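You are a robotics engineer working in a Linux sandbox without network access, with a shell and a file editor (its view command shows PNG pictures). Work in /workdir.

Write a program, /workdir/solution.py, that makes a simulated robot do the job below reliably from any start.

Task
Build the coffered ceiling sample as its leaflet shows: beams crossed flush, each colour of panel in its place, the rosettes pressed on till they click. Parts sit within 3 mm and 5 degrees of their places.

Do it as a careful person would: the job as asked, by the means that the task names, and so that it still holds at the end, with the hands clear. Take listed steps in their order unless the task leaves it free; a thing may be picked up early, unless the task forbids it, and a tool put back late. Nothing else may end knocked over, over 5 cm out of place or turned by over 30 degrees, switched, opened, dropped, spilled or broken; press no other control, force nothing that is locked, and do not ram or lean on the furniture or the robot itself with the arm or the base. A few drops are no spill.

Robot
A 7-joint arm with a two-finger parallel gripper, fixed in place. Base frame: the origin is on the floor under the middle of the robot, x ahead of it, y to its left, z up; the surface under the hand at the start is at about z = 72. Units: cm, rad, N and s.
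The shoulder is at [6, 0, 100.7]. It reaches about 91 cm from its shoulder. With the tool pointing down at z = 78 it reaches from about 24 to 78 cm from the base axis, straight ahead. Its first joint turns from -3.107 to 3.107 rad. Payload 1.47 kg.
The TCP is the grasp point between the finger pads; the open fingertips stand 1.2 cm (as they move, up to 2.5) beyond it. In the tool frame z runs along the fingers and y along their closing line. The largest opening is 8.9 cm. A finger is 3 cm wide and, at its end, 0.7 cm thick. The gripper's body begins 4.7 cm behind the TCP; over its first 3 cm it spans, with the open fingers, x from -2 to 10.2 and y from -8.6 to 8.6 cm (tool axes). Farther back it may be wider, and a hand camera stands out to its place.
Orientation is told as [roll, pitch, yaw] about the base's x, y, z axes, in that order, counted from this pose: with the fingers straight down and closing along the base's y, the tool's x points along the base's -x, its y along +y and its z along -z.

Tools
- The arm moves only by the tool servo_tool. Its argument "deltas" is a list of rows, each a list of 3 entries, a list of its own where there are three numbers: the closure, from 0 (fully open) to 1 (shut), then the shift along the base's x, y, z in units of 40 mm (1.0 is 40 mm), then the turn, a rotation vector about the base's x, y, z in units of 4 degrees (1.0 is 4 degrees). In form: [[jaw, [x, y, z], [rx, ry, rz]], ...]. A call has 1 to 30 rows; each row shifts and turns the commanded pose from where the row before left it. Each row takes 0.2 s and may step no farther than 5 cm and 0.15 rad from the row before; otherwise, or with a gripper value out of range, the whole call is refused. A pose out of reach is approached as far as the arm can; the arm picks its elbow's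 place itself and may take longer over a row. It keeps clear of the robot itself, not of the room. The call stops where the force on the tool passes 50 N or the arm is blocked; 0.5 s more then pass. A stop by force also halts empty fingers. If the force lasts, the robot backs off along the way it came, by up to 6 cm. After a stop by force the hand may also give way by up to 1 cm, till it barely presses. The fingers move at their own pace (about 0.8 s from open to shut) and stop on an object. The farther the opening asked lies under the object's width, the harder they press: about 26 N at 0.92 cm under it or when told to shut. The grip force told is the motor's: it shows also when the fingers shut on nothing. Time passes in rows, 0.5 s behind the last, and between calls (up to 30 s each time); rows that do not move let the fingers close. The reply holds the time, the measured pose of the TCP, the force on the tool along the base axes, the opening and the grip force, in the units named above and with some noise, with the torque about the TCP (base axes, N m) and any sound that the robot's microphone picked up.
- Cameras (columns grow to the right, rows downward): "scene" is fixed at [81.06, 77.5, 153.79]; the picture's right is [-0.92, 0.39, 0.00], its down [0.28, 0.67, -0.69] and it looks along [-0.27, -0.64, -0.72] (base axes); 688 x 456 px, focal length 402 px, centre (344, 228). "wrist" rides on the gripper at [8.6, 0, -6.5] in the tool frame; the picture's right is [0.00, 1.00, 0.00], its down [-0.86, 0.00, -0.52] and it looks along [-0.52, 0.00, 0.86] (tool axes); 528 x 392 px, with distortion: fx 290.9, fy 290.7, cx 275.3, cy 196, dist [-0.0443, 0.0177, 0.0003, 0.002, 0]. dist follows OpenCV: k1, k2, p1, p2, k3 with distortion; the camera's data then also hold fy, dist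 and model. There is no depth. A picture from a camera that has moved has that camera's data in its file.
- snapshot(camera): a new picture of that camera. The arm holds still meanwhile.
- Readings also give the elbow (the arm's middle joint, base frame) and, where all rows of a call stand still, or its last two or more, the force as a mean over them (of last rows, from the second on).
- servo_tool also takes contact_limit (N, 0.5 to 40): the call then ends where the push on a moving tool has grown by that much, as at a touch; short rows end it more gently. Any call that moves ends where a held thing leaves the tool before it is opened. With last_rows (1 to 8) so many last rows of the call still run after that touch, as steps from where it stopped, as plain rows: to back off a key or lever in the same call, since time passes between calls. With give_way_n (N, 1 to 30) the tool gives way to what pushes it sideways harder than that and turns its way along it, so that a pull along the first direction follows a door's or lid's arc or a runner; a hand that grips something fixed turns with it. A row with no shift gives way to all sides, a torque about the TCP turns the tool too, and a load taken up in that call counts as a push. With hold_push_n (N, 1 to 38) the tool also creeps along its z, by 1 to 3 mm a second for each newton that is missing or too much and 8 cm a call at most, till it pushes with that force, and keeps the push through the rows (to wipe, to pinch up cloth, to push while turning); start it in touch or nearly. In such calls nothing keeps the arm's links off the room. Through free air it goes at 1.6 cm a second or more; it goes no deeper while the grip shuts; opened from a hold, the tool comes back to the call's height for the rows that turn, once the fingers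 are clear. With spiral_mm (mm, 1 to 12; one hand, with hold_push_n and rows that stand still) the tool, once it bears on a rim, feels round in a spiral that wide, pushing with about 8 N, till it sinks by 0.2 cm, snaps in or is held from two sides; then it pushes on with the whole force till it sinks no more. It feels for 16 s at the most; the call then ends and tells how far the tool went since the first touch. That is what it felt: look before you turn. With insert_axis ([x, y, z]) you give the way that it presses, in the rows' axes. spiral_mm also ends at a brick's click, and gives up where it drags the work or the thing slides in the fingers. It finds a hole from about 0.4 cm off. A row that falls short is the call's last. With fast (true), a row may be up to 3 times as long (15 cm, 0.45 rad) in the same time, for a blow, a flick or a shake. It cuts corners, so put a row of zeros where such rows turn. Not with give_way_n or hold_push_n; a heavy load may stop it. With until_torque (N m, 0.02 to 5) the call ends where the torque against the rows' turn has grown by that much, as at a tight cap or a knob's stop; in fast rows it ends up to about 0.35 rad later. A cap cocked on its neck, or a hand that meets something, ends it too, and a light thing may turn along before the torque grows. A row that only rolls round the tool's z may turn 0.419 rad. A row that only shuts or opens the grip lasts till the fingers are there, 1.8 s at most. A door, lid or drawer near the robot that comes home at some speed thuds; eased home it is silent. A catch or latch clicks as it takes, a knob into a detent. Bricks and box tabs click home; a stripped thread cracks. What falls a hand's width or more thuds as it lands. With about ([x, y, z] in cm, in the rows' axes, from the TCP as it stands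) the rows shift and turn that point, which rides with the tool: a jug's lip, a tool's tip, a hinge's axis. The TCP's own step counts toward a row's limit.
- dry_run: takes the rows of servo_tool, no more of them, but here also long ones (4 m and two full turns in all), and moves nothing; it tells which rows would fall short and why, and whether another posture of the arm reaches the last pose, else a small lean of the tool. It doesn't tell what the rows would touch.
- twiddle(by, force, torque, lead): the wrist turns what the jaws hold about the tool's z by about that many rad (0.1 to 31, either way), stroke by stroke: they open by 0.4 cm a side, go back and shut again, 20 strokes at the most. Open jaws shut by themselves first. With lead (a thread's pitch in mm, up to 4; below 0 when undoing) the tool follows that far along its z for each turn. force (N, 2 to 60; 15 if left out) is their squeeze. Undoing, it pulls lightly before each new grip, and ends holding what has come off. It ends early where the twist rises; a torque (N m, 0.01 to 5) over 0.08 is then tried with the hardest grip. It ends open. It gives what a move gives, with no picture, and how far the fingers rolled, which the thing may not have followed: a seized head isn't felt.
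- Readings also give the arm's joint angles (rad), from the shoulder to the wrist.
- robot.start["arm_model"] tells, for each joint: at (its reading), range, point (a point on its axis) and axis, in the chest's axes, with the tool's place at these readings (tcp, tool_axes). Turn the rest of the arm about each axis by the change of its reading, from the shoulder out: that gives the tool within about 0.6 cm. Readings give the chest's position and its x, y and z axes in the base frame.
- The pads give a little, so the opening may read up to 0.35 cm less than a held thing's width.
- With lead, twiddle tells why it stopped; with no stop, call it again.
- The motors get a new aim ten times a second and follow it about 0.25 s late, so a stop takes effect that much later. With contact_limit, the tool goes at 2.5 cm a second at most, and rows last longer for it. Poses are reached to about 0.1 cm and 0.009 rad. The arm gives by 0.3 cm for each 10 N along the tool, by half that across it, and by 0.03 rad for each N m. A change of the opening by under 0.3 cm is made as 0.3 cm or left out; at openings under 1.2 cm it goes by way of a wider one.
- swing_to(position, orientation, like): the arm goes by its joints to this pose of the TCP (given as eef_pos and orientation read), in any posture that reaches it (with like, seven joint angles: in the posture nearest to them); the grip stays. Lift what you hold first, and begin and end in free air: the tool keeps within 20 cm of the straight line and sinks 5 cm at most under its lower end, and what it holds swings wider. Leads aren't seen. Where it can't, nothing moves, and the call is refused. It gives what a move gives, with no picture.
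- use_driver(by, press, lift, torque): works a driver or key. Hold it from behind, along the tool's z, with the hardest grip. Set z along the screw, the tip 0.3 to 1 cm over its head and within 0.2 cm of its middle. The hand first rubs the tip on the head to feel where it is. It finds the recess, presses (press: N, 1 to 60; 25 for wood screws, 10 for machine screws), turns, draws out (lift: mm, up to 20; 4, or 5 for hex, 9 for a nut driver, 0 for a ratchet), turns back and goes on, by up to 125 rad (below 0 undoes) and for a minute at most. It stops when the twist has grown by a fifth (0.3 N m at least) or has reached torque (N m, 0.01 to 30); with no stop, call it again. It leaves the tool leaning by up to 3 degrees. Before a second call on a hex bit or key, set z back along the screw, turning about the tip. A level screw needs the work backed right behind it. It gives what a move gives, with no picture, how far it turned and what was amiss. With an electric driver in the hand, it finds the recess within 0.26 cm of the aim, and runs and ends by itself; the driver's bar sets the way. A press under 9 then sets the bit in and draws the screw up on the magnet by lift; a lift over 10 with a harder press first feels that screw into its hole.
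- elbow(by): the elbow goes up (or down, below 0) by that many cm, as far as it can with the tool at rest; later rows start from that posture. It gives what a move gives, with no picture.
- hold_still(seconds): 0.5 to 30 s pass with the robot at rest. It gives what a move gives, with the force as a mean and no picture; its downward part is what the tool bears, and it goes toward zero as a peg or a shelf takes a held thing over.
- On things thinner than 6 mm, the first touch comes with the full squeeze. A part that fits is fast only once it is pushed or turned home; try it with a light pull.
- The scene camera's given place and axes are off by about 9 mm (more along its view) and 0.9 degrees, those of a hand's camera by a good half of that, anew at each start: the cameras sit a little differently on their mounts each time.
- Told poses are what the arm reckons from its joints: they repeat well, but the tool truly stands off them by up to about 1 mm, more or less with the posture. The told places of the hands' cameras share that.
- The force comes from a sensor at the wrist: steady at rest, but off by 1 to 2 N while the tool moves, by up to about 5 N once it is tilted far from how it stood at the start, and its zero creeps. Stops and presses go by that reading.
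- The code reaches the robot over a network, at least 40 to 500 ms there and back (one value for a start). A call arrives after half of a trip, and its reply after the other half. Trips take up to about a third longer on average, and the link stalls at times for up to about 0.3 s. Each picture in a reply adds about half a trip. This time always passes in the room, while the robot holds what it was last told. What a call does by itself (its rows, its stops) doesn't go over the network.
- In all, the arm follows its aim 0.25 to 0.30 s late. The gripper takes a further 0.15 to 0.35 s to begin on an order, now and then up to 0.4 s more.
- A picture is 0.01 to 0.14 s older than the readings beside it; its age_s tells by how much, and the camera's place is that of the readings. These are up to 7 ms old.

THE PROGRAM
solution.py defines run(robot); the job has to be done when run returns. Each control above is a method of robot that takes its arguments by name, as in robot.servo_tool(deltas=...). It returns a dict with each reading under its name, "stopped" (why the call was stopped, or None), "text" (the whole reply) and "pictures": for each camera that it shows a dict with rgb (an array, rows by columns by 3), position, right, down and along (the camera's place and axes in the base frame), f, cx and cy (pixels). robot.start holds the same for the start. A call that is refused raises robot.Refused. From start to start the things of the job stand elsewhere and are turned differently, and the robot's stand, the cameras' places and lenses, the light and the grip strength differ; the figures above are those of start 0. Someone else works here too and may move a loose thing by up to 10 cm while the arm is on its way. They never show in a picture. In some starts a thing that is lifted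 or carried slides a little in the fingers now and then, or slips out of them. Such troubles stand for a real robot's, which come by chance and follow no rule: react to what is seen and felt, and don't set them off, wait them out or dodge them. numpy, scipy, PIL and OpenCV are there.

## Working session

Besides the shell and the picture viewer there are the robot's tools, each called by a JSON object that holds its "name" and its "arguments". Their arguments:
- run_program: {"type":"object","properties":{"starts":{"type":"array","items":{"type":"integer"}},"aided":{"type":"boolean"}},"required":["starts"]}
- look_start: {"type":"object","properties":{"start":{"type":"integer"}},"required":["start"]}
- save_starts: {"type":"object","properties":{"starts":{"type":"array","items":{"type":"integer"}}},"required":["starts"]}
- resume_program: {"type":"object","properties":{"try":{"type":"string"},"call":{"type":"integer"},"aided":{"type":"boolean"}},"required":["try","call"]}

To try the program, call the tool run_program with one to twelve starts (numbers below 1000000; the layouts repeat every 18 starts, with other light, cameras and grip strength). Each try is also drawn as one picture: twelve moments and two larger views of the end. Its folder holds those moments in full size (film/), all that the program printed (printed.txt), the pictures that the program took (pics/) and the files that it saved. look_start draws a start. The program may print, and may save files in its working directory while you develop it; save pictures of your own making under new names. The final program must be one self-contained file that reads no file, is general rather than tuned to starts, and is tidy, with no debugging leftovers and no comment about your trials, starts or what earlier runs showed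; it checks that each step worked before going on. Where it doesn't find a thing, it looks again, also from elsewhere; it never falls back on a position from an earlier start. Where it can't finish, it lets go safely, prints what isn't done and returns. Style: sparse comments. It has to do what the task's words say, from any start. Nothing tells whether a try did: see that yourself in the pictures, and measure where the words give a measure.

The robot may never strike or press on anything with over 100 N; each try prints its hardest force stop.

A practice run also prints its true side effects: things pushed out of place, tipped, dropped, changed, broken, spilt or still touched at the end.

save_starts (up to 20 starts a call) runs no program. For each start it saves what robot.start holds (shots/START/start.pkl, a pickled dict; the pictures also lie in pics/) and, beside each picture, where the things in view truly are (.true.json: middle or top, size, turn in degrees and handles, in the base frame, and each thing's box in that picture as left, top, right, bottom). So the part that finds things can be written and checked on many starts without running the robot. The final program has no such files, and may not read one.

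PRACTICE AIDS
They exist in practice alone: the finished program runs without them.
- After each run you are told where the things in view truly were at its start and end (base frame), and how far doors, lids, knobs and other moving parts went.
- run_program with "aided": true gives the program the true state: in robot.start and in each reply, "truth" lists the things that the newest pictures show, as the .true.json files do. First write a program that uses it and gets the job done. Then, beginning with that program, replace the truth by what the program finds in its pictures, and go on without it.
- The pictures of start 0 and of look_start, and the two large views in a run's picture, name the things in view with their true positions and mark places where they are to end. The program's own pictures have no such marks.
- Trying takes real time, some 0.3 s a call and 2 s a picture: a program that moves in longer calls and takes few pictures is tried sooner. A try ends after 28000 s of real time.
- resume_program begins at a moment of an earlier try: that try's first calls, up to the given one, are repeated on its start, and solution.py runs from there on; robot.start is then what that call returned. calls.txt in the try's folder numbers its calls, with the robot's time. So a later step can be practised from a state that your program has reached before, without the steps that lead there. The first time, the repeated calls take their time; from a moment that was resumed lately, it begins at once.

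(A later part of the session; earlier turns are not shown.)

```bash
cd /workdir && sed -n 1,620p solution.py
```

```text
"""Builds the coffered ceiling sample: lower beams, upper beams, panels, rosettes.

Lengths are in cm. A pose is a 4 x 4 matrix, in the base frame unless said otherwise.
"""
import heapq
import itertools
from collections import Counter, namedtuple
from functools import lru_cache

import cv2
import numpy as np
from numpy.linalg import inv, norm
from scipy.optimize import least_squares
from scipy.spatial import ConvexHull, cKDTree
from scipy.spatial.transform import Rotation

X, Y, Z = np.eye(3)
DEG = np.pi / 180


# ---------------------------------------------------------------- geometry

def pose(shift=(0, 0, 0), turn=(0, 0, 0)):
    T = np.eye(4)
    T[:3, :3] = cv2.Rodrigues(np.array(turn, float))[0]
    T[:3, 3] = shift
    return T


def from_axes(x, y, z, origin):
    return np.vstack([np.c_[x, y, z, origin], [0, 0, 0, 1]])


def apply(T, points):
    return np.asarray(points) @ T[:3, :3].T + T[:3, 3]


def moved(T, shift=(0, 0, 0), turn=(0, 0, 0)):
    """T turned about its own origin and shifted, both in the outer axes."""
    out = pose(turn=turn) @ T
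    out[:3, 3] = T[:3, 3] + shift
    return out


def between(A, B):
    """The shift and turn that take pose A to pose B."""
    return B[:3, 3] - A[:3, 3], Rotation.from_matrix(B[:3, :3] @ A[:3, :3].T).as_rotvec()


def unit(v):
    return v / np.maximum(norm(v, axis=-1, keepdims=True), 1e-9)


def dot(a, b):
    return (a * b).sum(-1)


def angle(a, b):
    return np.arccos(np.clip(dot(unit(a), unit(b)), -1, 1))


def box(xs, ys, zs):
    return list(itertools.product(xs, ys, zs))


def lathe(profile, x=0.0, y=0.0, sides=20):
    turns = np.arange(sides) * 2 * np.pi / sides
    return [(x + r * np.cos(a), y + r * np.sin(a), z) for r, z in profile for a in turns]


def square_ring(inner, outer, zs):
    bars = [(inner, outer), (-outer, -inner)]
    return [box(b, (-outer, outer), zs) for b in bars] + [box((-outer, outer), b, zs) for b in bars]


class Shape:
    """A union of convex pieces, with sample points along its edges and over its skin."""

    def __init__(self, pieces, rings=(), spacing=0.5, roughness=0.025):
        self.roughness = roughness
        hulls = [ConvexHull(np.array(p, float)) for p in pieces]
        self.planes = [np.unique(h.equations.round(5) + 0.0, axis=0) for h in hulls]
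        self.corners = np.vstack([h.points for h in hulls])
        self.low, self.high = self.corners.min(0), self.corners.max(0)
        self.middle = (self.low + self.high) / 2
        self.edges = np.concatenate([self._edges(h) for h in hulls] + [self._ring(*r) for r in rings])
        self.sharp = np.abs(dot(self.edges[:, 2], self.edges[:, 3]) - 0.8) > 0.1999
        skin = np.concatenate([self._skin(h, spacing) for h in hulls])
        skin = skin[self.distance(skin[:, 0] + 0.03 * skin[:, 1]) > 0.01]
        skin = skin[np.unique((skin[:, 0] / spacing).round(), axis=0, return_index=True)[1]]
        self.skin = np.vstack([skin[:, 0], self.corners])
        core = skin[:, 0] - 0.2 * skin[:, 1]
        self.core = np.random.default_rng(0).permutation(core[self.distance(core) < -0.1])

    def _edges(self, hull):
        """Rows of point, direction and the normals of the two faces that meet there."""
        rows = []
        for i, k in np.argwhere(hull.neighbors > np.arange(len(hull.neighbors))[:, None]):
            n1, n2 = hull.equations[[i, hull.neighbors[i, k]], :3]
            if n1 @ n2 < 0.9998:
                a, b = hull.points[np.delete(hull.simplices[i], k)]
                count = max(1, int(min(6 * norm(b - a) ** 0.5, 5 * norm(b - a))))
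                rows += [(a + (b - a) * (t + 0.5) / count, unit(b - a), n1, n2) for t in range(count)]
        rows = np.array(rows)
        for own, other in ((2, 3), (3, 2)):
            n, m = rows[:, own], rows[:, other]
            inward = unit(n * dot(n, m)[:, None] - m)
            rows = rows[self.distance(rows[:, 0] + 0.02 * n + 0.04 * inward) > 0.01]
        return rows

    @staticmethod
    def _ring(centre, normal, radius):
        turns = np.linspace(0, 2 * np.pi, int(8 + 24 * radius), endpoint=False)
        out = np.c_[np.cos(turns), np.sin(turns), 0 * turns]
        return np.array([(centre + radius * o, np.cross(Z, o), normal, normal) for o in out])

    @staticmethod
    def _skin(hull, spacing):
        out = []
        for (a, b, c), plane in zip(hull.points[hull.simplices], hull.equations):
            n = int(max(norm(a - b), norm(b - c), norm(c - a)) / spacing) + 1
            i, j = np.triu_indices(n + 1)
            points = a + np.outer(i, b - a) / n + np.outer(j - i, c - a) / n
            out.append(np.stack([points, np.broadcast_to(plane[:3], points.shape)], 1))
        return np.concatenate(out)

    def distance(self, points):
        """Signed distance; too small rather than too large beyond an edge."""
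        return np.min([(points @ p[:, :3].T + p[:, 3]).max(-1) for p in self.planes], axis=0)

    def cast(self, eye, rays, grow=0.0):
        """How many ray lengths each ray goes before it enters the shape."""
        rays = np.where(np.abs(rays) < 1e-9, 1e-9, rays)
        a, b = (self.low - grow - eye) / rays, (self.high + grow - eye) / rays
        near = np.flatnonzero(np.minimum(a, b).max(1) < np.maximum(a, b).min(1))
        out = np.full(len(rays), np.inf)
        for planes in self.planes if len(near) else ():
            rate = planes[:, :3] @ rays[near].T + 1e-12
            t = (grow - planes[:, :3] @ eye - planes[:, 3])[:, None] / rate
            enter = np.where(rate < 0, t, -np.inf).max(0)
            leave = np.where(rate > 0, t, np.inf).min(0)
            out[near] = np.minimum(out[near], np.where((enter < leave) & (enter > 0), enter, np.inf))
        return out


class Thing:
    def __init__(self, shape, colour, where):
        self.shape, self.colour, self.pose = shape, colour, where

    def at(self, where):
        return Thing(self.shape, self.colour, where)

    @property
    def middle(self):
        return apply(self.pose, self.shape.middle)

    def distance(self, points, limit=3.0):
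        """Distance of each point; only a lower bound where it is beyond the limit."""
        local = apply(inv(self.pose), points)
        out = np.maximum(self.shape.low - local, local - self.shape.high).max(-1)
        near = out < limit
        if near.any():
            out[near] = self.shape.distance(local[near])
        return out


def first_hit(things, eye, rays, grow=0.0):
    """For each ray, how far it goes and the colour of the thing that it meets."""
    reach, colour = np.full(len(rays), np.inf), np.full(len(rays), "", "U5")
    for thing in things:
        back = inv(thing.pose)
        t = thing.shape.cast(apply(back, eye), rays @ back[:3, :3].T, grow)
        colour[t < reach] = thing.colour
        reach = np.minimum(reach, t)
    return reach, colour


# ---------------------------------------------------------------- the kit and the hand

PIN = 4.6
PIN_TOP = 3.8
FLOOR = 2.0
RIM = 3.0
CROSSINGS = list(itertools.product((-PIN, PIN), repeat=2))

FRAME = Shape(square_ring(12.82, 14.98, (0.12, RIM - 0.07)), spacing=1.0)
BOARD = Shape([box((-15, 15), (-15, 15), (-FLOOR, 0))]
              + [lathe([(0.3, 0), (0.3, PIN_TOP)], x, y, 8) for x, y in CROSSINGS], spacing=3.0)
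BEAM = Shape([box((-12.7, 12.7), (-1, 1), (-1.5, 0))]
             + [box(xs, (-1, 1), (0, 1.5)) for xs in ((-12.7, -5.65), (-3.55, 3.55), (5.65, 12.7))],
             rings=[(np.array([x, 0, z]), n, 0.34) for x in (-PIN, PIN) for z, n in ((0, Z), (-1.5, -Z))])
PANEL = Shape([box((-3.5, 3.5), (-3.5, 3.5), (0, 0.6)), lathe([(0.8, 0.6), (0.8, 2.9), (0.3, 3.6)])]
              + square_ring(2.6, 3.1, (0.6, 0.9)))
ROSETTE = Shape([lathe([(1.2, 0), (1.25, 1.02), (0.75, 1.45), (0.2, 1.6)], sides=36)],
                rings=[(0.9 * Z, Z, 1.26), (0 * Z, -Z, 0.36)], spacing=0.3, roughness=0.06)
LEAFLET = Shape([box((0, -0.5), (-21.2, 21.2), (0,)) + box((-14.7, -15.2), (-21.2, 21.2), (26.5,))], spacing=1.0)


def fingertip(width):
    """How far the fingertips stand beyond the TCP at this opening."""
    return np.interp(width, [0, 1.8, 2.7, 3.6, 4.5, 6.2, 7.5, 8.9], [2.42, 2.5, 2.48, 2.43, 2.35, 2.05, 1.7, 1.2])


@lru_cache(None)
def _hand_shapes(width):
    y, tip = width / 2, fingertip(width)
    finger = [box((-1.55, 1.55), (y, y + 0.75), (tip - 4.4, tip)),
              box((-1.0, 1.0), (y + 0.3, y + 1.45), (tip - 6, tip - 1.5))
              + box((-1.0, 1.0), (y + 0.3, y + 1.05), (tip - 0.5,))]
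    knuckle = box((-1.6, 1.6), (y, y + 1.7), (tip - 4.1,)) + box((-1.6, 1.6), (y - 0.2, y + 4.3), (tip - 6.5, -7))
    body = [box((-2.9, 2.9), (-5.3, 5.3), (-15, -5.5)), box((-5.3, -2.9), (-2.3, 2.3), (-13.2, -7.8)),
            lathe([(4.6, -29), (4.6, -14)], sides=10)]
    camera = [box((7, 10.8), (-1.8, 1.8), (-10, -5.2)), box((2.9, 9), (-1, 1), (-12.5, -8.5))]

    def pair(pieces):
        return [np.array(p) * (1, side, 1) for p in pieces for side in (1, -1)]

    return (Shape(pair(finger), spacing=0.4), Shape(pair([knuckle]) + body + camera, spacing=1.2),
            Shape(pair(finger + [knuckle]), spacing=3.0))


def hand_shapes(width):
    """The fingers, the rest of the hand, and the part of it that the wrist camera sees."""
    return _hand_shapes(round(float(width), 1))


# ---------------------------------------------------------------- pictures

TABLE_TINT = np.array([0.118, 0.2])
SURE = 0.42

# How far a fit may shift along and turn about x, y and z.
FREE = np.array([3, 3, 3, 0.5, 0.5, 0.5])
FLAT = np.array([3, 3, 0.03, 1e-5, 1e-5, 0.5])
SEATED = np.array([0.3, 0.3, 0.015, 0.01, 0.01, 0.05])
STEADY = np.array([0.15, 0.1, 0.015, 0.004, 0.004, 0.05])
SLID = np.array([2, 0.1, 2, 0.01, 0.3, 0.05])


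def tint_of(rgb):
    """Redness and yellowness, which shading hardly changes."""
    log = np.log(cv2.GaussianBlur(np.float32(rgb), (0, 0), 0.9) + 2)
    return np.stack([log[..., 0] - log[..., 1], log[..., 1] - log[..., 2]], -1)


class View:
    """A wrist picture: where it was taken from, and how well each pixel fits each colour."""

    def __init__(self, picture, mount, cast, hand):
        self.told = from_axes(*(picture[k] for k in ("right", "down", "along", "position")))
        self.pose = self.told @ mount
        self.hand = hand
        self.focal = np.array([picture["f"], picture.get("fy", picture["f"])])
        self.centre = np.array([picture["cx"], picture["cy"]]) - 0.5
        self.dist = np.array(picture.get("dist", np.zeros(5)), float)
        self.rgb = np.asarray(picture["rgb"])
        self.size = np.array(self.rgb.shape[1::-1])
        self.image = 16 * np.sqrt(cv2.GaussianBlur(np.float32(self.rgb), (0, 0), 0.6) + 40)
        self.cast = cast
        self._masks = {}

    @property
    def eye(self):
        return self.pose[:3, 3]

    def mask(self, colour):
        if not self._masks:
            red, yellow = np.moveaxis(tint_of(self.rgb) - np.float32(self.cast), -1, 0)
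            ruddy = red - 0.4 * yellow
            glare = (cv2.GaussianBlur(np.float32(self.rgb), (0, 0), 0.9).min(-1) - 235) / 30
            margins = {"brown": np.minimum((ruddy - 0.115) / 0.1, (red - 0.1) / 0.1),
                       "gold": np.minimum((yellow - 0.42) / 0.2, (0.125 - ruddy) / 0.1),
                       "white": np.maximum((0.115 - np.hypot(red, yellow)) / 0.15, glare),
                       "blue": (-0.2 - red - yellow) / 0.4}
            self._masks = {k: np.clip(m + 0.5, 0, 1) for k, m in margins.items()}
        return self._masks[colour]

    def project(self, points, camera=None):
        camera = self.pose if camera is None else camera
        local = (points - camera[:3, 3]) @ camera[:3, :3]
        x, y = (np.clip(local[..., k] / np.maximum(local[..., 2], 1e-3), -2, 2) for k in (0, 1))
        k1, k2, p1, p2, k3 = self.dist
        r = x * x + y * y
        scale = 1 + r * (k1 + r * (k2 + r * k3)) + 2 * (p1 * y + p2 * x)
        return np.stack([x * scale + p2 * r, y * scale + p1 * r], -1) * self.focal + self.centre

    def rays(self, pixels):
        flat = cv2.undistortPoints(((pixels - self.centre) / self.focal)[:, None], np.eye(3), self.dist)[:, 0]
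        return np.c_[flat, np.ones(len(flat))] @ self.pose[:3, :3].T

    def within(self, pixels, margin=4):
        return ((pixels > margin) & (pixels < self.size - 1 - margin)).all(-1)

    def sees(self, points, things):
        rays = points - self.eye
        return (self.within(self.project(points)) & (first_hit([self.hand], self.eye, rays, 0.12)[0] > 1)
                & (first_hit(things, self.eye, rays, -0.02)[0] > 1))


def pixel_values(image, pixels):
    u, v = np.moveaxis(np.rint(pixels).astype(int), -1, 0)
    return image[np.clip(v, 0, image.shape[0] - 1), np.clip(u, 0, image.shape[1] - 1)]


class Outline:
    """The edge points of a thing that a view should show."""

    def __init__(self, view, thing, others):
        self.view, self.colour = view, thing.colour
        point, along, n1, n2 = np.moveaxis(thing.shape.edges, 1, 0)
        to_eye = unit(apply(inv(thing.pose), view.eye) - point)
        front1, front2 = dot(n1, to_eye) > 0, dot(n2, to_eye) > 0
        keep = np.flatnonzero((front1 != front2) | (front1 & thing.shape.sharp))
        keep = keep[view.sees(apply(thing.pose, point[keep]), [thing] + others)]
        out = unit(np.cross(along, to_eye))[keep]
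        self.out = out * np.where(dot(out, (n1 + n2)[keep]) < 0, -1, 1)[:, None]
        self.point, self.along = point[keep], along[keep]
        beside = apply(thing.pose, self.point + 0.08 * self.out) - view.eye
        behind = first_hit([thing] + others, view.eye, beside)[1]
        self.rim = (front1 != front2)[keep] & ~np.isin(behind, (thing.colour, "print"))

    def match(self, where, reach, by_colour):
        """Points, their picture normals, the edge pixel found for each, and how clear that is."""
        view = self.view
        use = self.rim if by_colour else np.ones(len(self.point), bool)
        point = self.point[use]
        if not len(point):
            return point, np.zeros((0, 2)), np.zeros((0, 2)), np.zeros(0)
        pixel = view.project(apply(where, point))
        along, out = (view.project(apply(where, point + 0.01 * d[use])) - pixel for d in (self.along, self.out))
        normal = unit(along[:, ::-1] * (1, -1))
        normal *= np.where(dot(normal, out) < 0, -1, 1)[:, None]
        steps = np.arange(-reach - 1, reach + 1.01, 0.5)
        grid = np.float32(pixel[:, None] + normal[:, None] * steps[:, None])
        image = view.mask(self.colour) if by_colour else view.image
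        profile = cv2.remap(image, grid[..., 0], grid[..., 1], cv2.INTER_CUBIC, borderMode=cv2.BORDER_REPLICATE)
        change = profile[:, :-2] - profile[:, 2:]
        slope = (change - 0.06) / 0.15 if by_colour else (norm(change, axis=2) - 1.5) / 5
        left, mid, right = slope[:, :-2], slope[:, 1:-1], slope[:, 2:]
        peaks = mid * ((mid >= left) & (mid >= right))
        best = np.arange(len(point)), (peaks * np.exp(-0.7 * (steps[2:-2] / reach) ** 2)).argmax(1)
        curve = np.minimum(left[best] - 2 * mid[best] + right[best], -1e-6)
        offset = steps[2:-2][best[1]] + np.clip(0.25 * (left[best] - right[best]) / curve, -0.5, 0.5)
        return point, normal, pixel + normal * offset[:, None], np.clip(peaks[best], 0, 1)


def refine(thing, views, others, slack, axes=np.eye(3), reach=6, prior=None):
    """Fits the thing to the pictures; slack is how far it may shift and turn in the given axes."""
    where = thing.pose
    prior = where if prior is None else prior
    stiff = np.kron(np.eye(2), axes.T) / slack[:, None]
    stages = [(True, (reach, reach)), (True, (reach / 2, 3))] if reach > 3 else []
    for by_colour, reaches in stages + [(False, (min(reach, 2.5), 2, 1.5, 1.5))]:
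        outlines = [Outline(view, thing.at(where), others) for view in views]
        for span in reaches:
            matches = [(o.view, *o.match(where, span, by_colour)) for o in outlines]
            for scale in (span / 2, span / 4):
                rows, misses = [stiff], [-stiff @ np.concatenate(between(prior, where))]
                for view, point, normal, found, clear in matches:
                    P = apply(where, point)
                    pixel = view.project(P)
                    miss = dot(found - pixel, normal)
                    rate = dot(view.project(P + 0.01 * np.eye(3)[:, None]) - pixel, normal).T / 0.01
                    weight = np.sqrt(clear / (1 + (miss / scale) ** 2) * 25 / max(len(P), 100)) / 0.3
                    rows.append(np.c_[rate, np.cross(P - where[:3, 3], rate)] * weight[:, None])
                    misses.append(miss * weight)
                step = np.linalg.lstsq(np.vstack(rows), np.concatenate(misses), rcond=None)[0]
                where = moved(where, step[:3], step[3:])
    return thing.at(where)


def colour_share(thing, view, others):
    """How much of the thing the view should show, and how much of that has the thing's colour."""
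    points = apply(thing.pose, thing.shape.core[:200])
    seen = view.sees(points, others)
    if not seen.any():
        return 0.0, 0.0
    return seen.mean(), (pixel_values(view.mask(thing.colour), view.project(points[seen])) > 0.4).mean()


def agreement(thing, views, others):
    """From 0 to 1: how well the pictures bear out the thing's edges and colour."""
    marks, lengthwise, shares = [], [], []
    for view in views:
        outline = Outline(view, thing, others)
        point, _, found, clear = outline.match(thing.pose, 3, False)
        points = apply(thing.pose, point)
        allowed = 0.7 + thing.shape.roughness * view.focal[0] / norm(points - view.eye, axis=1)
        marks.append(np.sqrt(clear) * np.exp(-0.5 * (norm(found - view.project(points), axis=1) / allowed) ** 2))
        lengthwise.append(np.abs(outline.along[:, 0]) > 0.99)
        shares.append(colour_share(thing, view, others))
    marks, lengthwise = np.concatenate(marks), np.concatenate(lengthwise)
    groups = [marks[lengthwise], marks[~lengthwise]] if thing.shape is BEAM else [marks]
    seen, right = np.transpose(shares)
    return np.mean([g.sum() / (len(g) + 2) for g in groups]) * (seen @ right) / max(seen.sum(), 1e-6)


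def best_fit(thing, views, others, slack, axes=np.eye(3), reaches=(2.5, 6, 12), starts=(), span=1.0):
    """The fit that the pictures bear out best, of several begun at and around the thing's pose, and its agreement."""
    def rate(fit):
        return agreement(fit, views, others)

    fits = [refine(thing, views, others, slack, axes, reach) for reach in reaches]
    fits += [refine(thing.at(T), views, others, slack, axes, max(reaches), thing.pose) for T in starts]
    best = max(fits, key=rate)
    if thing.shape is BEAM and span:
        along = max((best.at(best.pose @ pose(x * X)) for x in np.arange(-span, span, 0.1)), key=rate)
        best = max(best, refine(along, views, others, slack, axes, 2.5), key=rate)
    return best, rate(best)


def gone(thing, views, others):
    """Whether the pictures show the thing's spot without its colour."""
    seen, right = np.transpose([colour_share(thing, view, others) for view in views])
    return seen.max() > 0.5 and seen @ right < 0.6 * seen.sum()


class Evidence:
    """Where the pictures show a colour that the known things don't account for."""

    def __init__(self, views, colour, known):
        self.maps = []
        for view in views:
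            shown = view.mask(colour)[::2, ::2]
            v, u = np.indices(shown.shape)
            rays = view.rays(2.0 * np.c_[u.ravel(), v.ravel()])
            hidden = first_hit([view.hand], view.eye, rays, 0.25)[0].reshape(shown.shape) < np.inf
            self.maps.append((view, rays, np.where(hidden, 0, 2.5 * shown - 1.5), np.where(hidden, 0, np.inf)))
        self.colour = colour
        for thing in known:
            self.explain(thing)

    def explain(self, thing):
        for view, rays, score, depth in self.maps:
            np.minimum(depth, first_hit([thing], view.eye, rays)[0].reshape(depth.shape), out=depth)
            if thing.colour in (self.colour, "print"):
                same = first_hit([thing], view.eye, rays, 0.25)[0].reshape(depth.shape) < np.inf
                score[same] = np.minimum(score[same], 0.1)

    def score(self, points):
        total = count = 0
        for view, _, score, depth in self.maps:
            pixel = view.project(points)
            seen = view.within(pixel, 0) & ((points - view.eye) @ view.pose[:3, 2] < pixel_values(depth, pixel / 2))
            total = total + seen * pixel_values(score, pixel / 2)
            count = count + seen
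        return total / (count + 0.5)

    def seeds(self, low, high, rng):
        """Points between two heights that show the colour from all sides, the best first."""
        points = []
        for view, rays, score, _ in self.maps:
            solid = np.flatnonzero(cv2.erode(np.uint8(score > 0.4), np.ones((2, 2))).ravel() & (rays[:, 2] < -0.2))
            picked = rays[rng.choice(solid, min(6000, 8 * len(solid)))]
            heights = rng.uniform(low, high, (len(picked), 1))
            points.append(view.eye + picked * (heights - view.eye[2]) / picked[:, 2:])
        points = np.vstack(points)
        score = self.score(points)
        return points[np.argsort(-score)[:(score > 0.45).sum()]]

    def search(self, shape, poses, flat, rng, keep=8):
        """Improves the best of these poses by random steps; flat ones stay level."""
        core = shape.core[:70]
        size = norm(shape.high - shape.low) / 2

        def rate(T):
            return self.score(core @ np.swapaxes(T[..., :3, :3], -1, -2) + T[..., None, :3, 3]).mean(-1)

        poses = poses[np.argsort(-rate(poses))[:keep]]
        for spread in np.geomspace(0.25 + size / 10, 0.1, 6 if flat else 10):
            steps = rng.normal(size=(len(poses), 30, 6)) * spread * ((1, 1, 0, 0, 0, 1) if flat else 1)
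            steps[:, 0] = 0
            trial = np.repeat(poses[:, None], 30, 1)
            turns = Rotation.from_rotvec(steps[..., 3:].reshape(-1, 3) / size).as_matrix()
            trial[..., :3, :3] = turns.reshape(-1, 30, 3, 3) @ trial[..., :3, :3]
            trial[..., :3, 3] += steps[..., :3]
            rates = rate(trial)
            poses = trial[np.arange(len(poses)), rates.argmax(1)]
        order = np.argsort(-rates.max(1))
        return poses[order], rates.max(1)[order]


def find_fixture(shape, views, known, base, rng):
    """Finds a large white thing that stands level, faces away from the robot and has its origin at this height."""
    evidence = Evidence(views, "white", known)
    seeds = evidence.seeds(base, base + shape.high[2], rng)
    seeds = seeds[norm(seeds[:, :2], axis=1) < 85]
    best = (None, 0.0)
    for _ in range(5):
        if best[1] > 0.55 or not len(seeds):
            break
        poses = []
        for seed, point in zip(rng.choice(seeds, 6000), rng.choice(shape.core, 6000)):
            T = pose(turn=Z * rng.uniform(-50, 50) * DEG)
            poses.append(moved(T, [*(seed - apply(T, point))[:2], base]))
        poses, _ = evidence.search(shape, np.array(poses), True, rng, keep=30)
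        fits = [refine(Thing(shape, "white", T), views, known, FLAT * (1, 1, 6, 1, 1, 1), reach=20) for T in poses[:12]]
        best = max([best] + [(fit, agreement(fit, views, known)) for fit in fits], key=lambda pair: pair[1])
        seeds = seeds[fits[0].distance(seeds) > 8]
    return best[0] if best[1] > SURE else None


def calibrate(frame, views):
    """Finds how the camera sits on its mount, and the frame's pose, from views of the frame."""
    def unpack(x):
        return pose(x[:3], x[3:6]), moved(frame.pose, x[6:9], x[9] * Z)

    def misses(x):
        mount, where = unpack(x)
        return np.concatenate([dot(view.project(apply(where, point), view.told @ mount) - found, normal) * clear
                               for view, point, normal, found, clear in matches] + [x[:3], 60 * x[3:6]])

    x = np.zeros(10)
    for reach in (24, 16, 8, 4, 2.5, 2, 2):
        mount, where = unpack(x)
        matches = []
        for view in views:
            view.pose = view.told @ mount
            outline = Outline(view, frame.at(where), [])
            match = outline.match(where, reach, reach > 3)
            matches.append((view, *(m if reach > 3 else m[outline.rim] for m in match)))
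        x = least_squares(misses, x, loss="soft_l1", f_scale=reach / 8).x
    mount, where = unpack(x)
    for view in views:
        view.pose = view.told @ mount
    return mount, frame.at(where)


def lowest(thing):
    return apply(thing.pose, thing.shape.corners)[:, 2].min()


def laid_flat(part, height):
    """The part turned onto the face that is nearest to level, lying at this height."""
    k = np.abs(part.pose[2, :3]).argmax()
    up = part.pose[:3, k] * np.sign(part.pose[2, k])
    T = pose(part.middle, unit(np.cross(up, Z)) * angle(up, Z)) @ pose(-part.middle) @ part.pose
    return part.at(moved(T, (height - lowest(part.at(T))) * Z))


def supported(part, others, table):
    """Whether the part rests on something without being sunk into it."""
    skin = apply(part.pose, part.shape.skin)
    return abs(min([lowest(part) - table] + [thing.distance(skin).min() for thing in others])) < 0.4


def variants(shape, T, flat):
    """Poses that fill nearly the same space as T."""
    if shape is BEAM:
        return [T @ pose(turn=X * a * DEG) for a in range(0, 360, 180 if flat else 45)]
    if shape is ROSETTE and not flat:
        tips = [(0, 0), (0, 180)] + box(range(0, 360, 45), (40, 90, 140), (0,))
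        return [pose(apply(T, shape.middle), tip[0] * DEG * Z) @ pose(turn=tip[1] * DEG * X) @ pose(-shape.middle)
                for tip in tips]
    return [T]


def shows_bore(part, views, others):
    """Whether the pictures show a dark hole in a plain face where this rosette has its underside."""
    points = apply(part.pose, [(0, 0, 0)] + lathe([(0.8, 0)], sides=12))
    shades = [pixel_values(view.image, view.project(points))[:, :2].mean(1) for view in views
              if angle(points[0] - view.eye, part.pose[:3, 2]) < 60 * DEG and view.sees(points, others).all()]
    return bool(shades) and np.median([shade[1:].min() / shade[0] for shade in shades]) > 1.12


def fit_at_seed(shape, colour, seed, evidence, views, known, table, flat, rng):
    count = 300 if flat else 2500
    if flat:
        turns = Rotation.from_rotvec(np.outer(rng.uniform(-np.pi, np.pi, count), Z))
    else:
        turns = Rotation.from_quat(rng.normal(size=(count, 4)))
    poses = np.tile(np.eye(4), (count, 1, 1))
    poses[:, :3, :3] = turns.as_matrix()
    poses[:, :3, 3] = seed - turns.apply(rng.choice(shape.core, count))
    if flat:
        poses[:, 2, 3] = table - shape.low[2]
    poses, rates = evidence.search(shape, poses, flat, rng, keep=8 if flat else 16)
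    rough = Thing(shape, colour, poses[0])
    least = -0.1 if shape is ROSETTE and not flat else 0.1
    if rates[0] < least:
        return rough, 0.0
    views = sorted(views, key=lambda v: -colour_share(rough, v, known)[0] / norm(v.eye - seed))[:4]
    starts = poses[:2 if flat else {BEAM: 2, PANEL: 12, ROSETTE: 1}[shape]]
    slack = FLAT if flat else FREE
    fits = [refine(rough.at(V), views, known, slack) for T in starts for V in variants(shape, T, flat)]
    fits = [f for f in fits
            if supported(f, known, table) and evidence.score(apply(f.pose, shape.core[:200])).mean() > least]
    if not fits:
        return rough, 0.0
    upturned = [f for f in fits if shape is ROSETTE and shows_bore(f, views, known)]
    best = max(upturned or fits, key=lambda f: agreement(f, views, known))
    fit, score = best_fit(best, views, known, slack, reaches=(2.5,))
    if upturned:
        return fit, score + 0.2
    if shape is PANEL and fit.pose[2, 2] < 0:
        # Face down, a panel shows only its outline, and that also fits one that lies face up.
        face_up, its_score = best_fit(fit.at(fit.pose @ pose(0.6 * Z, np.pi * X)), views, known, slack)
        if its_score > score - 0.18:
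            return face_up, its_score
    return fit, score


def find_parts(shape, colour, wanted, views, known, table, only_flat, rng):
    """Finds more parts of one kind, flat on the table or lying anyhow, around the first of the known things."""
    evidence = Evidence(views, colour, known)
    seeds = evidence.seeds(table + 0.2, table + ((2.8 if shape is BEAM else 1.0) if only_flat else 9), rng)
    seeds = seeds[(seeds[:, 0] > 20) & (norm(seeds - known[0].middle, axis=1) < 65)]
    found, sure = [], SURE + (0.13 if shape is BEAM else 0)
    for _ in range(wanted + 6):
        if len(found) == wanted or not len(seeds):
            break
        part, score = fit_at_seed(shape, colour, seeds[0], evidence, views, known + found, table, True, rng)
        if not only_flat:
            askew, askew_score = fit_at_seed(shape, colour, seeds[0], evidence, views, known + found, table, False, rng)
            if askew_score > score + 0.05:
                part, score = askew, askew_score
        seeds = seeds[norm(seeds - seeds[0], axis=1) > 1.5]
        if score > sure:
            found.append(part)
            evidence.explain(part)
```

```bash
cd /workdir && cmp solution.py tmp/final_b.py && echo same && wc -l solution.py && grep -c 'DEBUG\|SAVE\|EXTRA\|truth' solution.py; sed -n 620,1130p solution.py
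```

```text
same
1641 solution.py
0
            evidence.explain(part)
            seeds = seeds[evidence.score(seeds) > 0.45]
        seeds = seeds[part.distance(seeds) > (0.5 if score > sure else 1.5)]
    return found


# ---------------------------------------------------------------- the arm

OPEN = 8.9
CAMERA, GAZE = np.array([8.6, 0, -6.5]), np.array([-0.44, 0, 0.9])
UNTURNED = from_axes(-X, Y, -Z, (0, 0, 0))
LINK_BALLS = [(1, (6, 7.5, 2), 5.5), (1, (6, 6, 10), 5), (1, (6, 1, 17), 5), (2, (7, 0, 23), 4.8),
              (2, (11.25, 3.5, 29.3), 5.2), (3, (11.25, -5.5, 29.3), 5), (3, (6, -6, 36), 4.5),
              (3, (3.5, 0, 42), 4.8), (4, (3.5, 0, 50), 4.3), (4, (3.5, -4, 57), 4.3),
              (4, (3.5, -7, 63.5), 4.5), (5, (3.5, 0, 63.5), 5), (5, (-4.1, 0, 64), 4.5)]


def facing(yaw, tilt=0.0):
    """The tool with its camera towards this bearing and its fingers tilted that way from straight down."""
    return pose(turn=yaw * Z) @ pose(turn=-tilt * Y) @ pose(turn=np.pi * X)


class Arm:
    """The arm's kinematics; its links are balls, given for all joints at zero."""

    def __init__(self, start):
        model = start["arm_model"]
        chest = from_axes(*start["chest axes"], start["chest position"])
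        self.at, self.range = np.array(model["at"]), np.array(model["range"])
        self.points = apply(chest, model["point"])
        self.axes = unit(np.array(model["axis"]) @ chest[:3, :3].T)
        self.tool = chest @ from_axes(*model["tool_axes"], model["tcp"])
        self.shoulder = self.points[1]
        upright = self.links(np.zeros(7))
        self.balls = [(k, apply(inv(upright[k]) @ chest, centre)) for k, centre, _ in LINK_BALLS]
        self.radii = np.array([radius for _, _, radius in LINK_BALLS])

    def links(self, joints):
        out, T = [], np.eye(4)
        for turn, point, axis in zip(joints - self.at, self.points, self.axes):
            step = pose(turn=turn * axis)
            step[:3, 3] = point - step[:3, :3] @ point
            T = T @ step
            out.append(T)
        return np.array(out)

    def tool_at(self, joints):
        return self.links(joints)[-1] @ self.tool

    def centres(self, joints):
        links = self.links(joints)
        return np.array([apply(links[k], centre) for k, centre in self.balls])

    def bearing(self, point):
        x, y = point[:2] - self.shoulder[:2]
        return np.arctan2(y, x)

    def solve(self, target, joints, free=np.ones(7), slack=0.0):
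        """The joint angles for this tool pose that lie nearest to the given ones, or None."""
        if norm(apply(target, -24.7 * Z) - self.shoulder) > 72.5:
            return None
        for _ in range(25):
            links = self.links(joints)
            tool = links[-1] @ self.tool
            shift, turn = between(tool, target)
            miss = np.r_[shift / 30, turn]
            if norm(miss) < 1e-3:
                inside = (joints > self.range[:, 0] + 0.1) & (joints < self.range[:, 1] - 0.1)
                return joints if inside.all() and joints[3] > 0.62 - slack else None
            axes = np.einsum("kij,kj->ki", links[:, :3, :3], self.axes)
            points = np.einsum("kij,kj->ki", links[:, :3, :3], self.points) + links[:, :3, 3]
            rates = np.c_[np.cross(axes, tool[:3, 3] - points) / 30, axes].T * free
            step = rates.T @ np.linalg.solve(rates @ rates.T + 3e-4 * np.eye(6), miss)
            joints = joints + step * min(1, 0.6 / np.abs(step).max())
        return None

    def posture(self, target, swivel=0.0):
        """Joint angles with the elbow up, or swung sideways by this angle of the third joint."""
        joints = np.array([self.bearing(apply(target, -24.7 * Z)), 0.5, 0, 1.6, 0, 1.0, 0])
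        joints[6] = np.clip(-between(self.tool_at(joints), target)[1][2], -2.8, 2.8)
        joints[2] = swivel
        return self.solve(target, joints, np.array([1, 1, 0.1, 1, 1, 1, 1]))


class Hand:
    """Moves the tool; every move counts from where the tool was last measured."""

    def __init__(self, robot):
        self.robot, self.reading, self.opening = robot, robot.start, OPEN
        self.sounds = ""

    @property
    def pose(self):
        turn = Rotation.from_euler("xyz", self.reading["orientation"]).as_rotvec()
        return pose(self.reading["eef_pos"], turn) @ UNTURNED

    @property
    def joints(self):
        return np.array(self.reading["joint angles"])

    @property
    def width(self):
        return self.reading["gripper_width"]

    @property
    def force(self):
        return np.array(self.reading["wrist_force"])

    @property
    def holding(self):
        return self.opening == 0 and self.width > 0.3

    @property
    def clicked(self):
        return "snap" in self.sounds or "click" in self.sounds

    def follow(self, poses, step=3.0, rest=0, **options):
        """Goes through these poses in rows of at most step; False if the robot stopped on the way."""
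        jaw = float(np.clip(1 - self.opening / OPEN, 0, 1))
        rows = []
        for here, there in zip([self.pose] + poses, poses):
            shift, turn = between(here, there)
            count = int(max(norm(shift) / step, norm(turn) / 0.12)) + 1
            rows += [[jaw, (shift / count / 4).tolist(), (turn / count / (4 * DEG)).tolist()]] * count
        rows += [[jaw, [0, 0, 0], [0, 0, 0]]] * rest
        for first in range(0, len(rows), 30):
            self.reading = self.robot.servo_tool(deltas=rows[first:first + 30], **options)
            self.sounds += str(self.reading.get("heard", ""))
            if self.reading["stopped"]:
                return False
        return True

    def shift(self, by, **options):
        return self.follow([moved(self.pose, by)], **options)

    def settle(self, target, within=0.035):
        """Works the play out of the joints until the tool is at the target; False if it touches something."""
        for _ in range(6):
            shift, turn = between(self.pose, target)
            if norm(shift * (1, 1, 0.3)) < within and norm(turn) < within / 7:
                break
            if not self.follow([moved(self.pose, 0.8 * shift, 0.7 * turn)], contact_limit=8):
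                return False
        return True

    def feel(self, push):
        """Feels for an opening below, in a spiral under a light push; False if the tool found none."""
        self.follow([], rest=2, hold_push_n=push, spiral_mm=4, insert_axis=[0, 0, -1])
        return "sank" in (self.reading["stopped"] or "")

    def grip(self, opening):
        self.opening = opening
        self.follow([], rest=2)

    def swing(self, target, joints):
        orientation = Rotation.from_matrix((target @ UNTURNED)[:3, :3]).as_euler("xyz")
        try:
            self.reading = self.robot.swing_to(position=target[:3, 3].tolist(), orientation=orientation.tolist(),
                                               like=joints.tolist())
        except self.robot.Refused:
            return False
        return not self.reading["stopped"]


# ---------------------------------------------------------------- the work and how to handle it

Place = namedtuple("Place", "name shape colour pose entry")
Grasp = namedtuple("Grasp", "tool opening load")

KINDS = [(BEAM, "brown", 4), (PANEL, "gold", 1), (PANEL, "blue", 4), (PANEL, "white", 4), (ROSETTE, "gold", 4)]
SYMMETRY = {FRAME: 4, BEAM: 2, PANEL: 4, ROSETTE: 24}
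LEAN = {BEAM: 12 * DEG, PANEL: 12 * DEG, ROSETTE: 7 * DEG}
STAGES = {BEAM: (90,), PANEL: (20, 40, 55), ROSETTE: (15, 30, 90)}
LEAFLET_SKIN = cKDTree(LEAFLET.skin)
HOVER = 6.0
ROLLING_ROOM = 1.9
TABLE = 72.0
HUBS = [moved(facing(0), (x, y, TABLE + z)) for x, y, z in ((48, 0, 38), (42, -15, 46))]


class Load:
    """A part in the fingers: held is its pose in the tool's axes, joints the posture of the arm that holds it."""

    def __init__(self, part, held, width, joints):
        self.part, self.held, self.width, self.joints = part, held, width, joints

    def __iter__(self):
        return iter((self.part, self.held, self.width))


def places_in(frame):
    """The leaflet's steps; entry is how high above its place a part begins to need a true fit."""
    cells = [(2 * PIN * i, 2 * PIN * j) for j in (1, 0, -1) for i in (1, 0, -1)]
    steps = [("lower beam", BEAM, "brown", pose((x, 0, 1.5), np.pi / 2 * Z), PIN_TOP) for x in (PIN, -PIN)]
    steps += [("upper beam", BEAM, "brown", pose((0, y, 1.5), np.pi * X), RIM) for y in (-PIN, PIN)]
    for rank, colour in enumerate(("gold", "blue", "white")):
        steps += [(colour + " panel", PANEL, colour, pose((*cell, 0)), RIM)
                  for cell in cells if np.count_nonzero(cell) == rank]
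    steps += [("rosette", ROSETTE, "gold", pose((x, y, RIM)), PIN_TOP - RIM) for y, x in CROSSINGS]
    return [Place(f"{name} ({T[0, 3]:+.0f}, {T[1, 3]:+.0f})", shape, colour, frame @ T, entry)
            for name, shape, colour, T, entry in steps]


def alike(shape, T):
    return [T @ pose(turn=Z * 2 * np.pi * k / SYMMETRY[shape]) for k in range(SYMMETRY[shape])]


def nearest_alike(shape, T, near):
    if shape is ROSETTE:
        return T @ pose(turn=Z * np.arctan2(T[:3, 1] @ near[:3, 0], T[:3, 0] @ near[:3, 0]))
    return min(alike(shape, T), key=lambda V: norm(between(V, near)[1]))


def suits(part, place):
    return part.shape is place.shape and part.colour == place.colour


def upset(part, place):
    """How far the part is from being the right way up for the place."""
    return angle(part.pose[2, :3], place.pose[2, :3])


def fills(part, place, play=0.5):
    if not suits(part, place):
        return False
    shift, turn = between(np.eye(4), inv(nearest_alike(part.shape, place.pose, part.pose)) @ part.pose)
    limits = np.radians((5, 1.2, 1.5) if part.shape is BEAM else 4)
    return norm(shift) < play and abs(shift[2]) < 0.25 and (np.abs(turn) < limits).all()


def rides_on(part, below):
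    return part.shape is ROSETTE and below.shape is PANEL and np.abs(apply(inv(below.pose), part.middle)).max() < 4


def can_set(up):
    """Whether the hand stays above the table while this direction, in the tool's axes, is upright."""
    return up[2] < -0.3 and abs(up[1]) < 0.72


def rolls(part, held, up):
    return part.shape is BEAM and abs(held[1, :3] @ up) > 0.9


def handles(part, bearing):
    """Where the fingers may close: cost, point, closing axis, width, and how far the tips may pass the point."""
    if part.shape is BEAM:
        spots = (0, 1.5, -1.5, 7.5, -7.5, 10, -10)
        return [(0.4 * abs(x), x * X, axis, width, np.arange(deep, deep - 1.9, -0.3))
                for x in spots for axis, width, deep in ((Y, 2.0, 1.1), (Z, 3.0, 1.3))]
    up = part.pose[2, :3]
    across = np.cross(Z, up if abs(up[2]) < 0.995 else facing(bearing)[:3, 0] @ part.pose[:3, :3])
    axes = [apply(pose(turn=a * DEG * Z), unit(across)) for a in range(0, 180, 15)]
    if part.shape is ROSETTE:
        return [(0, 0.5 * Z, axis, 2.4, np.arange(0.32 if up[2] > 0.9 else 0.82, -0.1, -0.1)) for axis in axes]
    rims = [(3 + abs(k) / 4, 0.3 * Z + k * np.cross(Z, axis), axis, 7.0, np.arange(1.2, 0.2, -0.3))
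            for axis in (X, Y) for k in (0, 2, -2)]
    return [(0, 2 * Z, axis, 1.6, np.arange(0.8, 0, -0.15)) for axis in axes] + rims


class Scene:
    """What is known to stand on the table, and the moves that fit between it."""

    def __init__(self, arm, table):
        self.arm, self.table = arm, table
        self.frame = self.board = self.leaflet = self.area = None
        self.parts, self.places, self.failed, self.pressed = [], [], [], set()

    def things(self, but=None):
        return [thing for thing in (self.frame, self.board, self.leaflet, *self.parts) if thing and thing is not but]

    def put_frame(self, frame):
        """Notes where the frame stands; the parts seated in it go along."""
        for part in set(self.parts) - set(self.loose()):
            part.pose = frame.pose @ inv(self.frame.pose) @ part.pose
        self.frame, self.board = frame, Thing(BOARD, "wood", frame.pose)
        self.table, self.places = frame.pose[2, 3] - FLOOR, places_in(frame.pose)

    def holder(self, place):
        return next((part for part in self.parts if fills(part, place)), None)

    def loose(self):
        return [part for part in self.parts if not any(fills(part, place) for place in self.places)]

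    def locked(self, part):
        """Whether the part is kept in its place by its click, or by a seated part on top of it."""
        seated = {other: place for place in self.places for other in self.parts if fills(other, place)}
        lifted = apply(moved(part.pose, Z), part.shape.core)
        covered = any(other.distance(lifted).min() < -0.3 for other in seated if other is not part)
        return part in seated and (covered or seated[part].name in self.pressed)

    def forget(self, parts):
        self.parts = [part for part in self.parts if part not in parts or self.locked(part)]

    def beside(self, parts):
        """The other parts that lie close to these and can be lifted away."""
        return [other for other in self.parts if other not in parts and (other.shape is PANEL or other in self.loose())
                and any(other.distance(apply(part.pose, part.shape.skin)).min() < 1.5 for part in parts)]

    def place_like(self, part):
        """A place that would take the part the way up that it lies."""
        return min((place for place in self.places if suits(part, place)), key=lambda place: upset(part, place))

    def missing(self):
        lacks = [(shape, colour, count - sum(p.shape is shape and p.colour == colour for p in self.parts))
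                 for shape, colour, count in KINDS]
        return [lack for lack in lacks if lack[2] > 0]

    def astray(self, part):
        """Whether a loose part lies on the frame or on a panel."""
        spread = np.abs(apply(inv(self.frame.pose) @ part.pose, part.shape.core)[:, :2]).max(1)
        return spread.min() < 14.8 or any(rides_on(part, other) for other in self.parts)

    def outside(self, points):
        """How far each point lies outside the stretch of table that the kit took up at first."""
        return (points[:, :2] @ self.area[:, :2].T + self.area[:, 2]).max(1)

    def keeps_inside(self, tool, width):
        """Whether the hand stays high above the rest of the table, where other things may stand."""
        body = apply(tool, hand_shapes(width)[1].skin)
        return ((self.outside(body) < 4) | (body[:, 2] > self.table + 7)).all()

    def clear(self, shape, T, margin, things, above=None):
        """Whether the shape keeps this margin from the things, and as much (or above) from the table."""
        corners = apply(T, shape.corners)
        if corners[:, 2].min() < self.table + (margin if above is None else above):
            return False
        points = None
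        for thing in things:
            local = (corners - thing.pose[:3, 3]) @ thing.pose[:3, :3]
            if np.maximum(local.min(0) - thing.shape.high, thing.shape.low - local.max(0)).max() < margin:
                points = apply(T, shape.skin) if points is None else points
                if thing.distance(points, margin).min() < margin:
                    return False
        return True

    def hand_fits(self, tool, width, things, margin=0.12):
        fingers, body, _ = hand_shapes(width)
        return self.clear(fingers, tool, margin, things) and self.clear(body, tool, margin + 0.6, things)

    def arm_gap(self, joints):
        """How far the arm's links keep from the leaflet and from what lies on the table."""
        centres = self.arm.centres(joints)
        gaps = centres[:, 2] - self.table - 5
        if self.leaflet is not None:
            gaps = np.minimum(gaps, LEAFLET_SKIN.query(apply(inv(self.leaflet.pose), centres))[0])
        return (gaps - self.arm.radii).min()

    def reach(self, tool, gap=3.0):
        """A posture for this tool pose in which the arm keeps the gap, or None."""
        postures = (self.arm.posture(tool, swivel) for swivel in (0, 0.6, -0.6, 1.1, -1.1))
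        return next((joints for joints in postures if joints is not None and self.arm_gap(joints) > gap), None)

    def track(self, poses, joints):
        """The posture after following these poses, or None if the arm can't."""
        gap = min(2.0, self.arm_gap(joints) - 0.3)
        for T in poses:
            joints = self.arm.solve(T, joints, slack=0.08)
            if joints is None or self.arm_gap(joints) < gap:
                return None
        return joints

    def comes_free(self, tool, opening, things, margin=0.12):
        return all(self.hand_fits(tool @ pose(-back * Z), opening, things, margin) for back in (0, 1, 2, 4, HOVER))

    def exits(self, tool, joints, width):
        """Straight ways out of a tool pose, back and up: their length, last pose and posture."""
        for back, lift in itertools.product((0, 8), (0, 4, 10, 18, 28)):
            shift = lift * Z - back * tool[:3, 2]
            line = [moved(tool, t * shift) for t in np.linspace(0, 1, int(norm(shift) / 2) + 1)[1:]]
            end = self.track(line, joints)
            if end is not None and all(self.hand_fits(T, width, self.things()) for T in line):
                yield back + lift, moved(tool, shift), end

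    def swings_free(self, start, end, width):
        gap = min(2.0, self.arm_gap(start) - 0.3, self.arm_gap(end) - 0.3)
        way = np.linspace(start, end, int(np.abs(end - start).max() / 0.03) + 3)[1:-1]
        return all(self.arm_gap(joints) > gap and self.hand_fits(self.arm.tool_at(joints), width, self.things(), 1.5)
                   for joints in np.vstack([way[::5], way]))

    def passage(self, start, goal, width):
        """Stations (pose, posture) for the empty hand: straight to the first, then by the joints to the last."""
        ends = sorted(itertools.product(self.exits(*start, width), self.exits(*goal, width)),
                      key=lambda pair: pair[0][0] + pair[1][0])
        hubs = ([(T, self.arm.posture(T))] for T in HUBS)
        for hub in itertools.chain([[]], hubs):
            for first, last in ends:
                stations = [first[1:], *hub, last[1:]]
                if all(self.swings_free(a[1], b[1], width) for a, b in zip(stations, stations[1:])):
                    return stations
        return []

    def grasps(self, part, useful):
        """The ways to take the part with a useful attitude of the tool, the easiest first."""
        bearing = self.arm.bearing(part.middle)
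        outward, things, options = facing(bearing)[:3, 0], self.things(), []
        for cost, point, axis, width, depths in handles(part, bearing):
            sides = (0,) if part.shape is BEAM else (0, 0.5, -0.5, 1, -1)
            seats = sorted((1.5 * (depths[0] - depth) + 0.4 * abs(side) + tight, side, depth, room)
                           for side in sides for depth in depths for room, tight in ((1.7, 0), (1.2, 1), (0.7, 4)))
            for y in np.outer((1, -1), part.pose[:3, :3] @ axis):
                if abs(y[2]) < 0.72:
                    x = unit(np.cross(Z, y))
                    upright = from_axes(x, y, np.cross(x, y), apply(part.pose, point))
                    for tilt in range(-50, 71, 5):
                        total = cost + 0.7 * angle(x, outward) ** 2 + abs(tilt - 1) / 10 + 3 * abs(y[2])
                        T = upright @ pose(turn=tilt * DEG * Y)
                        if useful(inv(T) @ part.pose):
                            options.append((total, len(options), T, width, seats))
        heapq.heapify(options)
        while options:
            total, number, T, width, ((cost, side, depth, room), *seats) = heapq.heappop(options)
            tool = T @ pose((side, 0, depth - fingertip(width)))
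            if any(norm(shift) < 1.5 and norm(turn) < 0.3 for shift, turn in (between(F, tool) for F in self.failed)):
                continue
            free = self.comes_free(tool, width + room, things) and self.hand_fits(tool, width, self.things(part), 0.02)
            joints = self.reach(tool, min(3.0, 2.5 * room)) if free else None
            joints = None if joints is None else self.track([moved(tool, 2 * Z), tool @ pose(-HOVER * Z)], joints)
            if joints is not None:
                yield Grasp(tool, width + max(room - 0.5, 0.7), Load(part, inv(tool) @ part.pose, width, joints))
                seats = [seat for seat in seats if abs(seat[1]) < abs(side)]
            elif free:
                seats = [seat for seat in seats if seat[1:3] == (side, depth) and seat[3] < 1]
            if seats:
                heapq.heappush(options, (total - cost + seats[0][0], number, T, width, seats))

    def seat_for(self, load, place):
        """The tool pose that puts the load in its place; None if it is held askew or the hand doesn't fit."""
        part, held, width = load
        tools = [T @ inv(held) for T in alike(part.shape, place.pose)]
        if angle(tools[0][:3, 2], -Z) > 20 * DEG or norm(held[:2, 3]) > 4:
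            return None
        now = part.pose @ inv(held)
        ahead = facing(self.arm.bearing(place.pose[:3, 3]))
        for tool in sorted(tools, key=lambda T: norm(between(ahead, T)[1]) + 0.3 * norm(between(now, T)[1])):
            if self.comes_free(tool, width + 0.8, self.things(part)) and self.route(load, tool):
                return tool
        return None

    def spots(self, part):
        """Free points of the table in easy reach, those near the part first."""
        grid = np.array(box(np.arange(-90, 90, 2.0), np.arange(-90, 90, 2.0), (self.table + 0.3,)))
        grid = grid[self.outside(grid) < 0]
        away = norm(grid[:, :2] - self.arm.shoulder[:2], axis=1)
        room = np.min([thing.distance(grid) for thing in self.things(part)], axis=0)
        cost = norm(grid - part.middle, axis=1) - 3 * np.minimum(room, 8) + 0.5 * np.abs(away - 57)
        cost[(away < 38) | (away > 66) | (room < (4.5 if part.shape is PANEL else 3))] = np.inf
        while np.isfinite(cost).any():
            spot = grid[cost.argmin()]
            cost[norm(grid - spot, axis=1) < 3.5] = np.inf
            yield spot

    def rests_for(self, load, up):
        """Tool poses that set the load on a free spot with its own axis up upright."""
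        part, held, width = load
        if rolls(part, held, up):
            yield from self.ledges_for(load, up.round())
        up = held[:3, :3] @ up
        if not can_set(up):
            return
        x = unit(np.cross(up, Y))
        turned, things = inv(from_axes(x, np.cross(up, x), up, (0, 0, 0))), self.things(part)
        for spot in itertools.islice(self.spots(part), 40):
            for yaw in sorted(range(-105, 106, 15), key=abs):
                tool = pose(turn=(self.arm.bearing(spot) + yaw * DEG) * Z) @ turned
                low, tips = lowest(part.at(tool @ held)), lowest(Thing(hand_shapes(width)[0], "hand", tool))
                tool[:3, 3] = *(spot - apply(tool @ held, part.shape.middle))[:2], self.table - min(low, tips)
                if tips < low - 0.7 or not self.hand_fits(tool, width + 0.8, [], -0.01):
                    return
                if (self.outside(apply(tool @ held, part.shape.corners)).max() < 1 and self.keeps_inside(tool, width)
                        and self.clear(part.shape, tool @ held, 1.5, things, -1)
                        and self.comes_free(moved(tool, 0.15 * Z), width + 0.8, things) and self.route(load, tool)):
                    yield tool

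    def ledges_for(self, load, up):
        """Tool poses that lay a beam across the frame, rolled so far that it tips on until its axis up is upright."""
        part, held, width = load
        things = self.things(part)
        bearers = [self.frame] + [other for other in self.parts if other.shape is BEAM and other not in self.loose()]
        flat = inv(from_axes(X, np.cross(up, X), up, -width / 2 * up))
        ahead, half = np.sign((flat @ inv(held))[1, 2]), apply(flat, BEAM.corners)[:, 1].max()
        feet = np.array([box(end * np.r_[2:3.1:0.5, 6.5:12:0.5], (side,), (-0.3,))
                         for end in (1, -1) for side in (half, -half)])
        for x, y, yaw in np.random.default_rng(0).uniform(-1, 1, (2500, 3)) * (11, 11, np.pi):
            base = self.frame.pose @ pose((x, y, RIM), yaw * Z)
            borne = np.min([bearer.distance(apply(base, feet)) for bearer in bearers], axis=0) < -0.2
            if borne.any(1).all() and self.clear(BEAM, base @ flat, 1.0, [t for t in things if t not in bearers]):
                tool = base @ pose(ahead * half * Y, -ahead * 24 * DEG * X) @ pose(-ahead * half * Y) @ flat @ inv(held)
                if self.comes_free(tool, width + ROLLING_ROOM, things, 0.3) and self.route(load, tool):
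                    yield tool

    def plan(self, part, place, direct=True, most=90):
        """A grasp, and which of the part's axes is to be upright as it is set down (None: it goes to its place).

        A part that can't be righted in one go is set down askew, by at most so many degrees.
        """
        goal_up = place.pose[2, :3]
        upright = self.grasps(part, lambda held: angle(held[:3, :3] @ goal_up, -Z) < LEAN[part.shape])
        for grasp in itertools.islice(upright, 20 if direct else 0):
            if self.seat_for(grasp.load, place) is not None:
                return grasp, None
        for off in [0] + [sign * off for off in STAGES[part.shape] for sign in (1, -1) if off <= most]:
            def up(held):
                return apply(pose(turn=off * DEG * (X if part.shape is BEAM else held[1, :3])), goal_up)

            def useful(held):
                gains = not off or part.shape is ROSETTE or up(held) @ goal_up > part.pose[2, :3] @ goal_up + 0.1
                return gains and (can_set(held[:3, :3] @ up(held)) or rolls(part, held, up(held)))

            rests = ((grasp, tool) for grasp in itertools.islice(self.grasps(part, useful), 150)
                     for tool in itertools.islice(self.rests_for(grasp.load, up(grasp.load.held)), 0, 17, 4))
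            for grasp, tool in itertools.islice(rests, 15):
```

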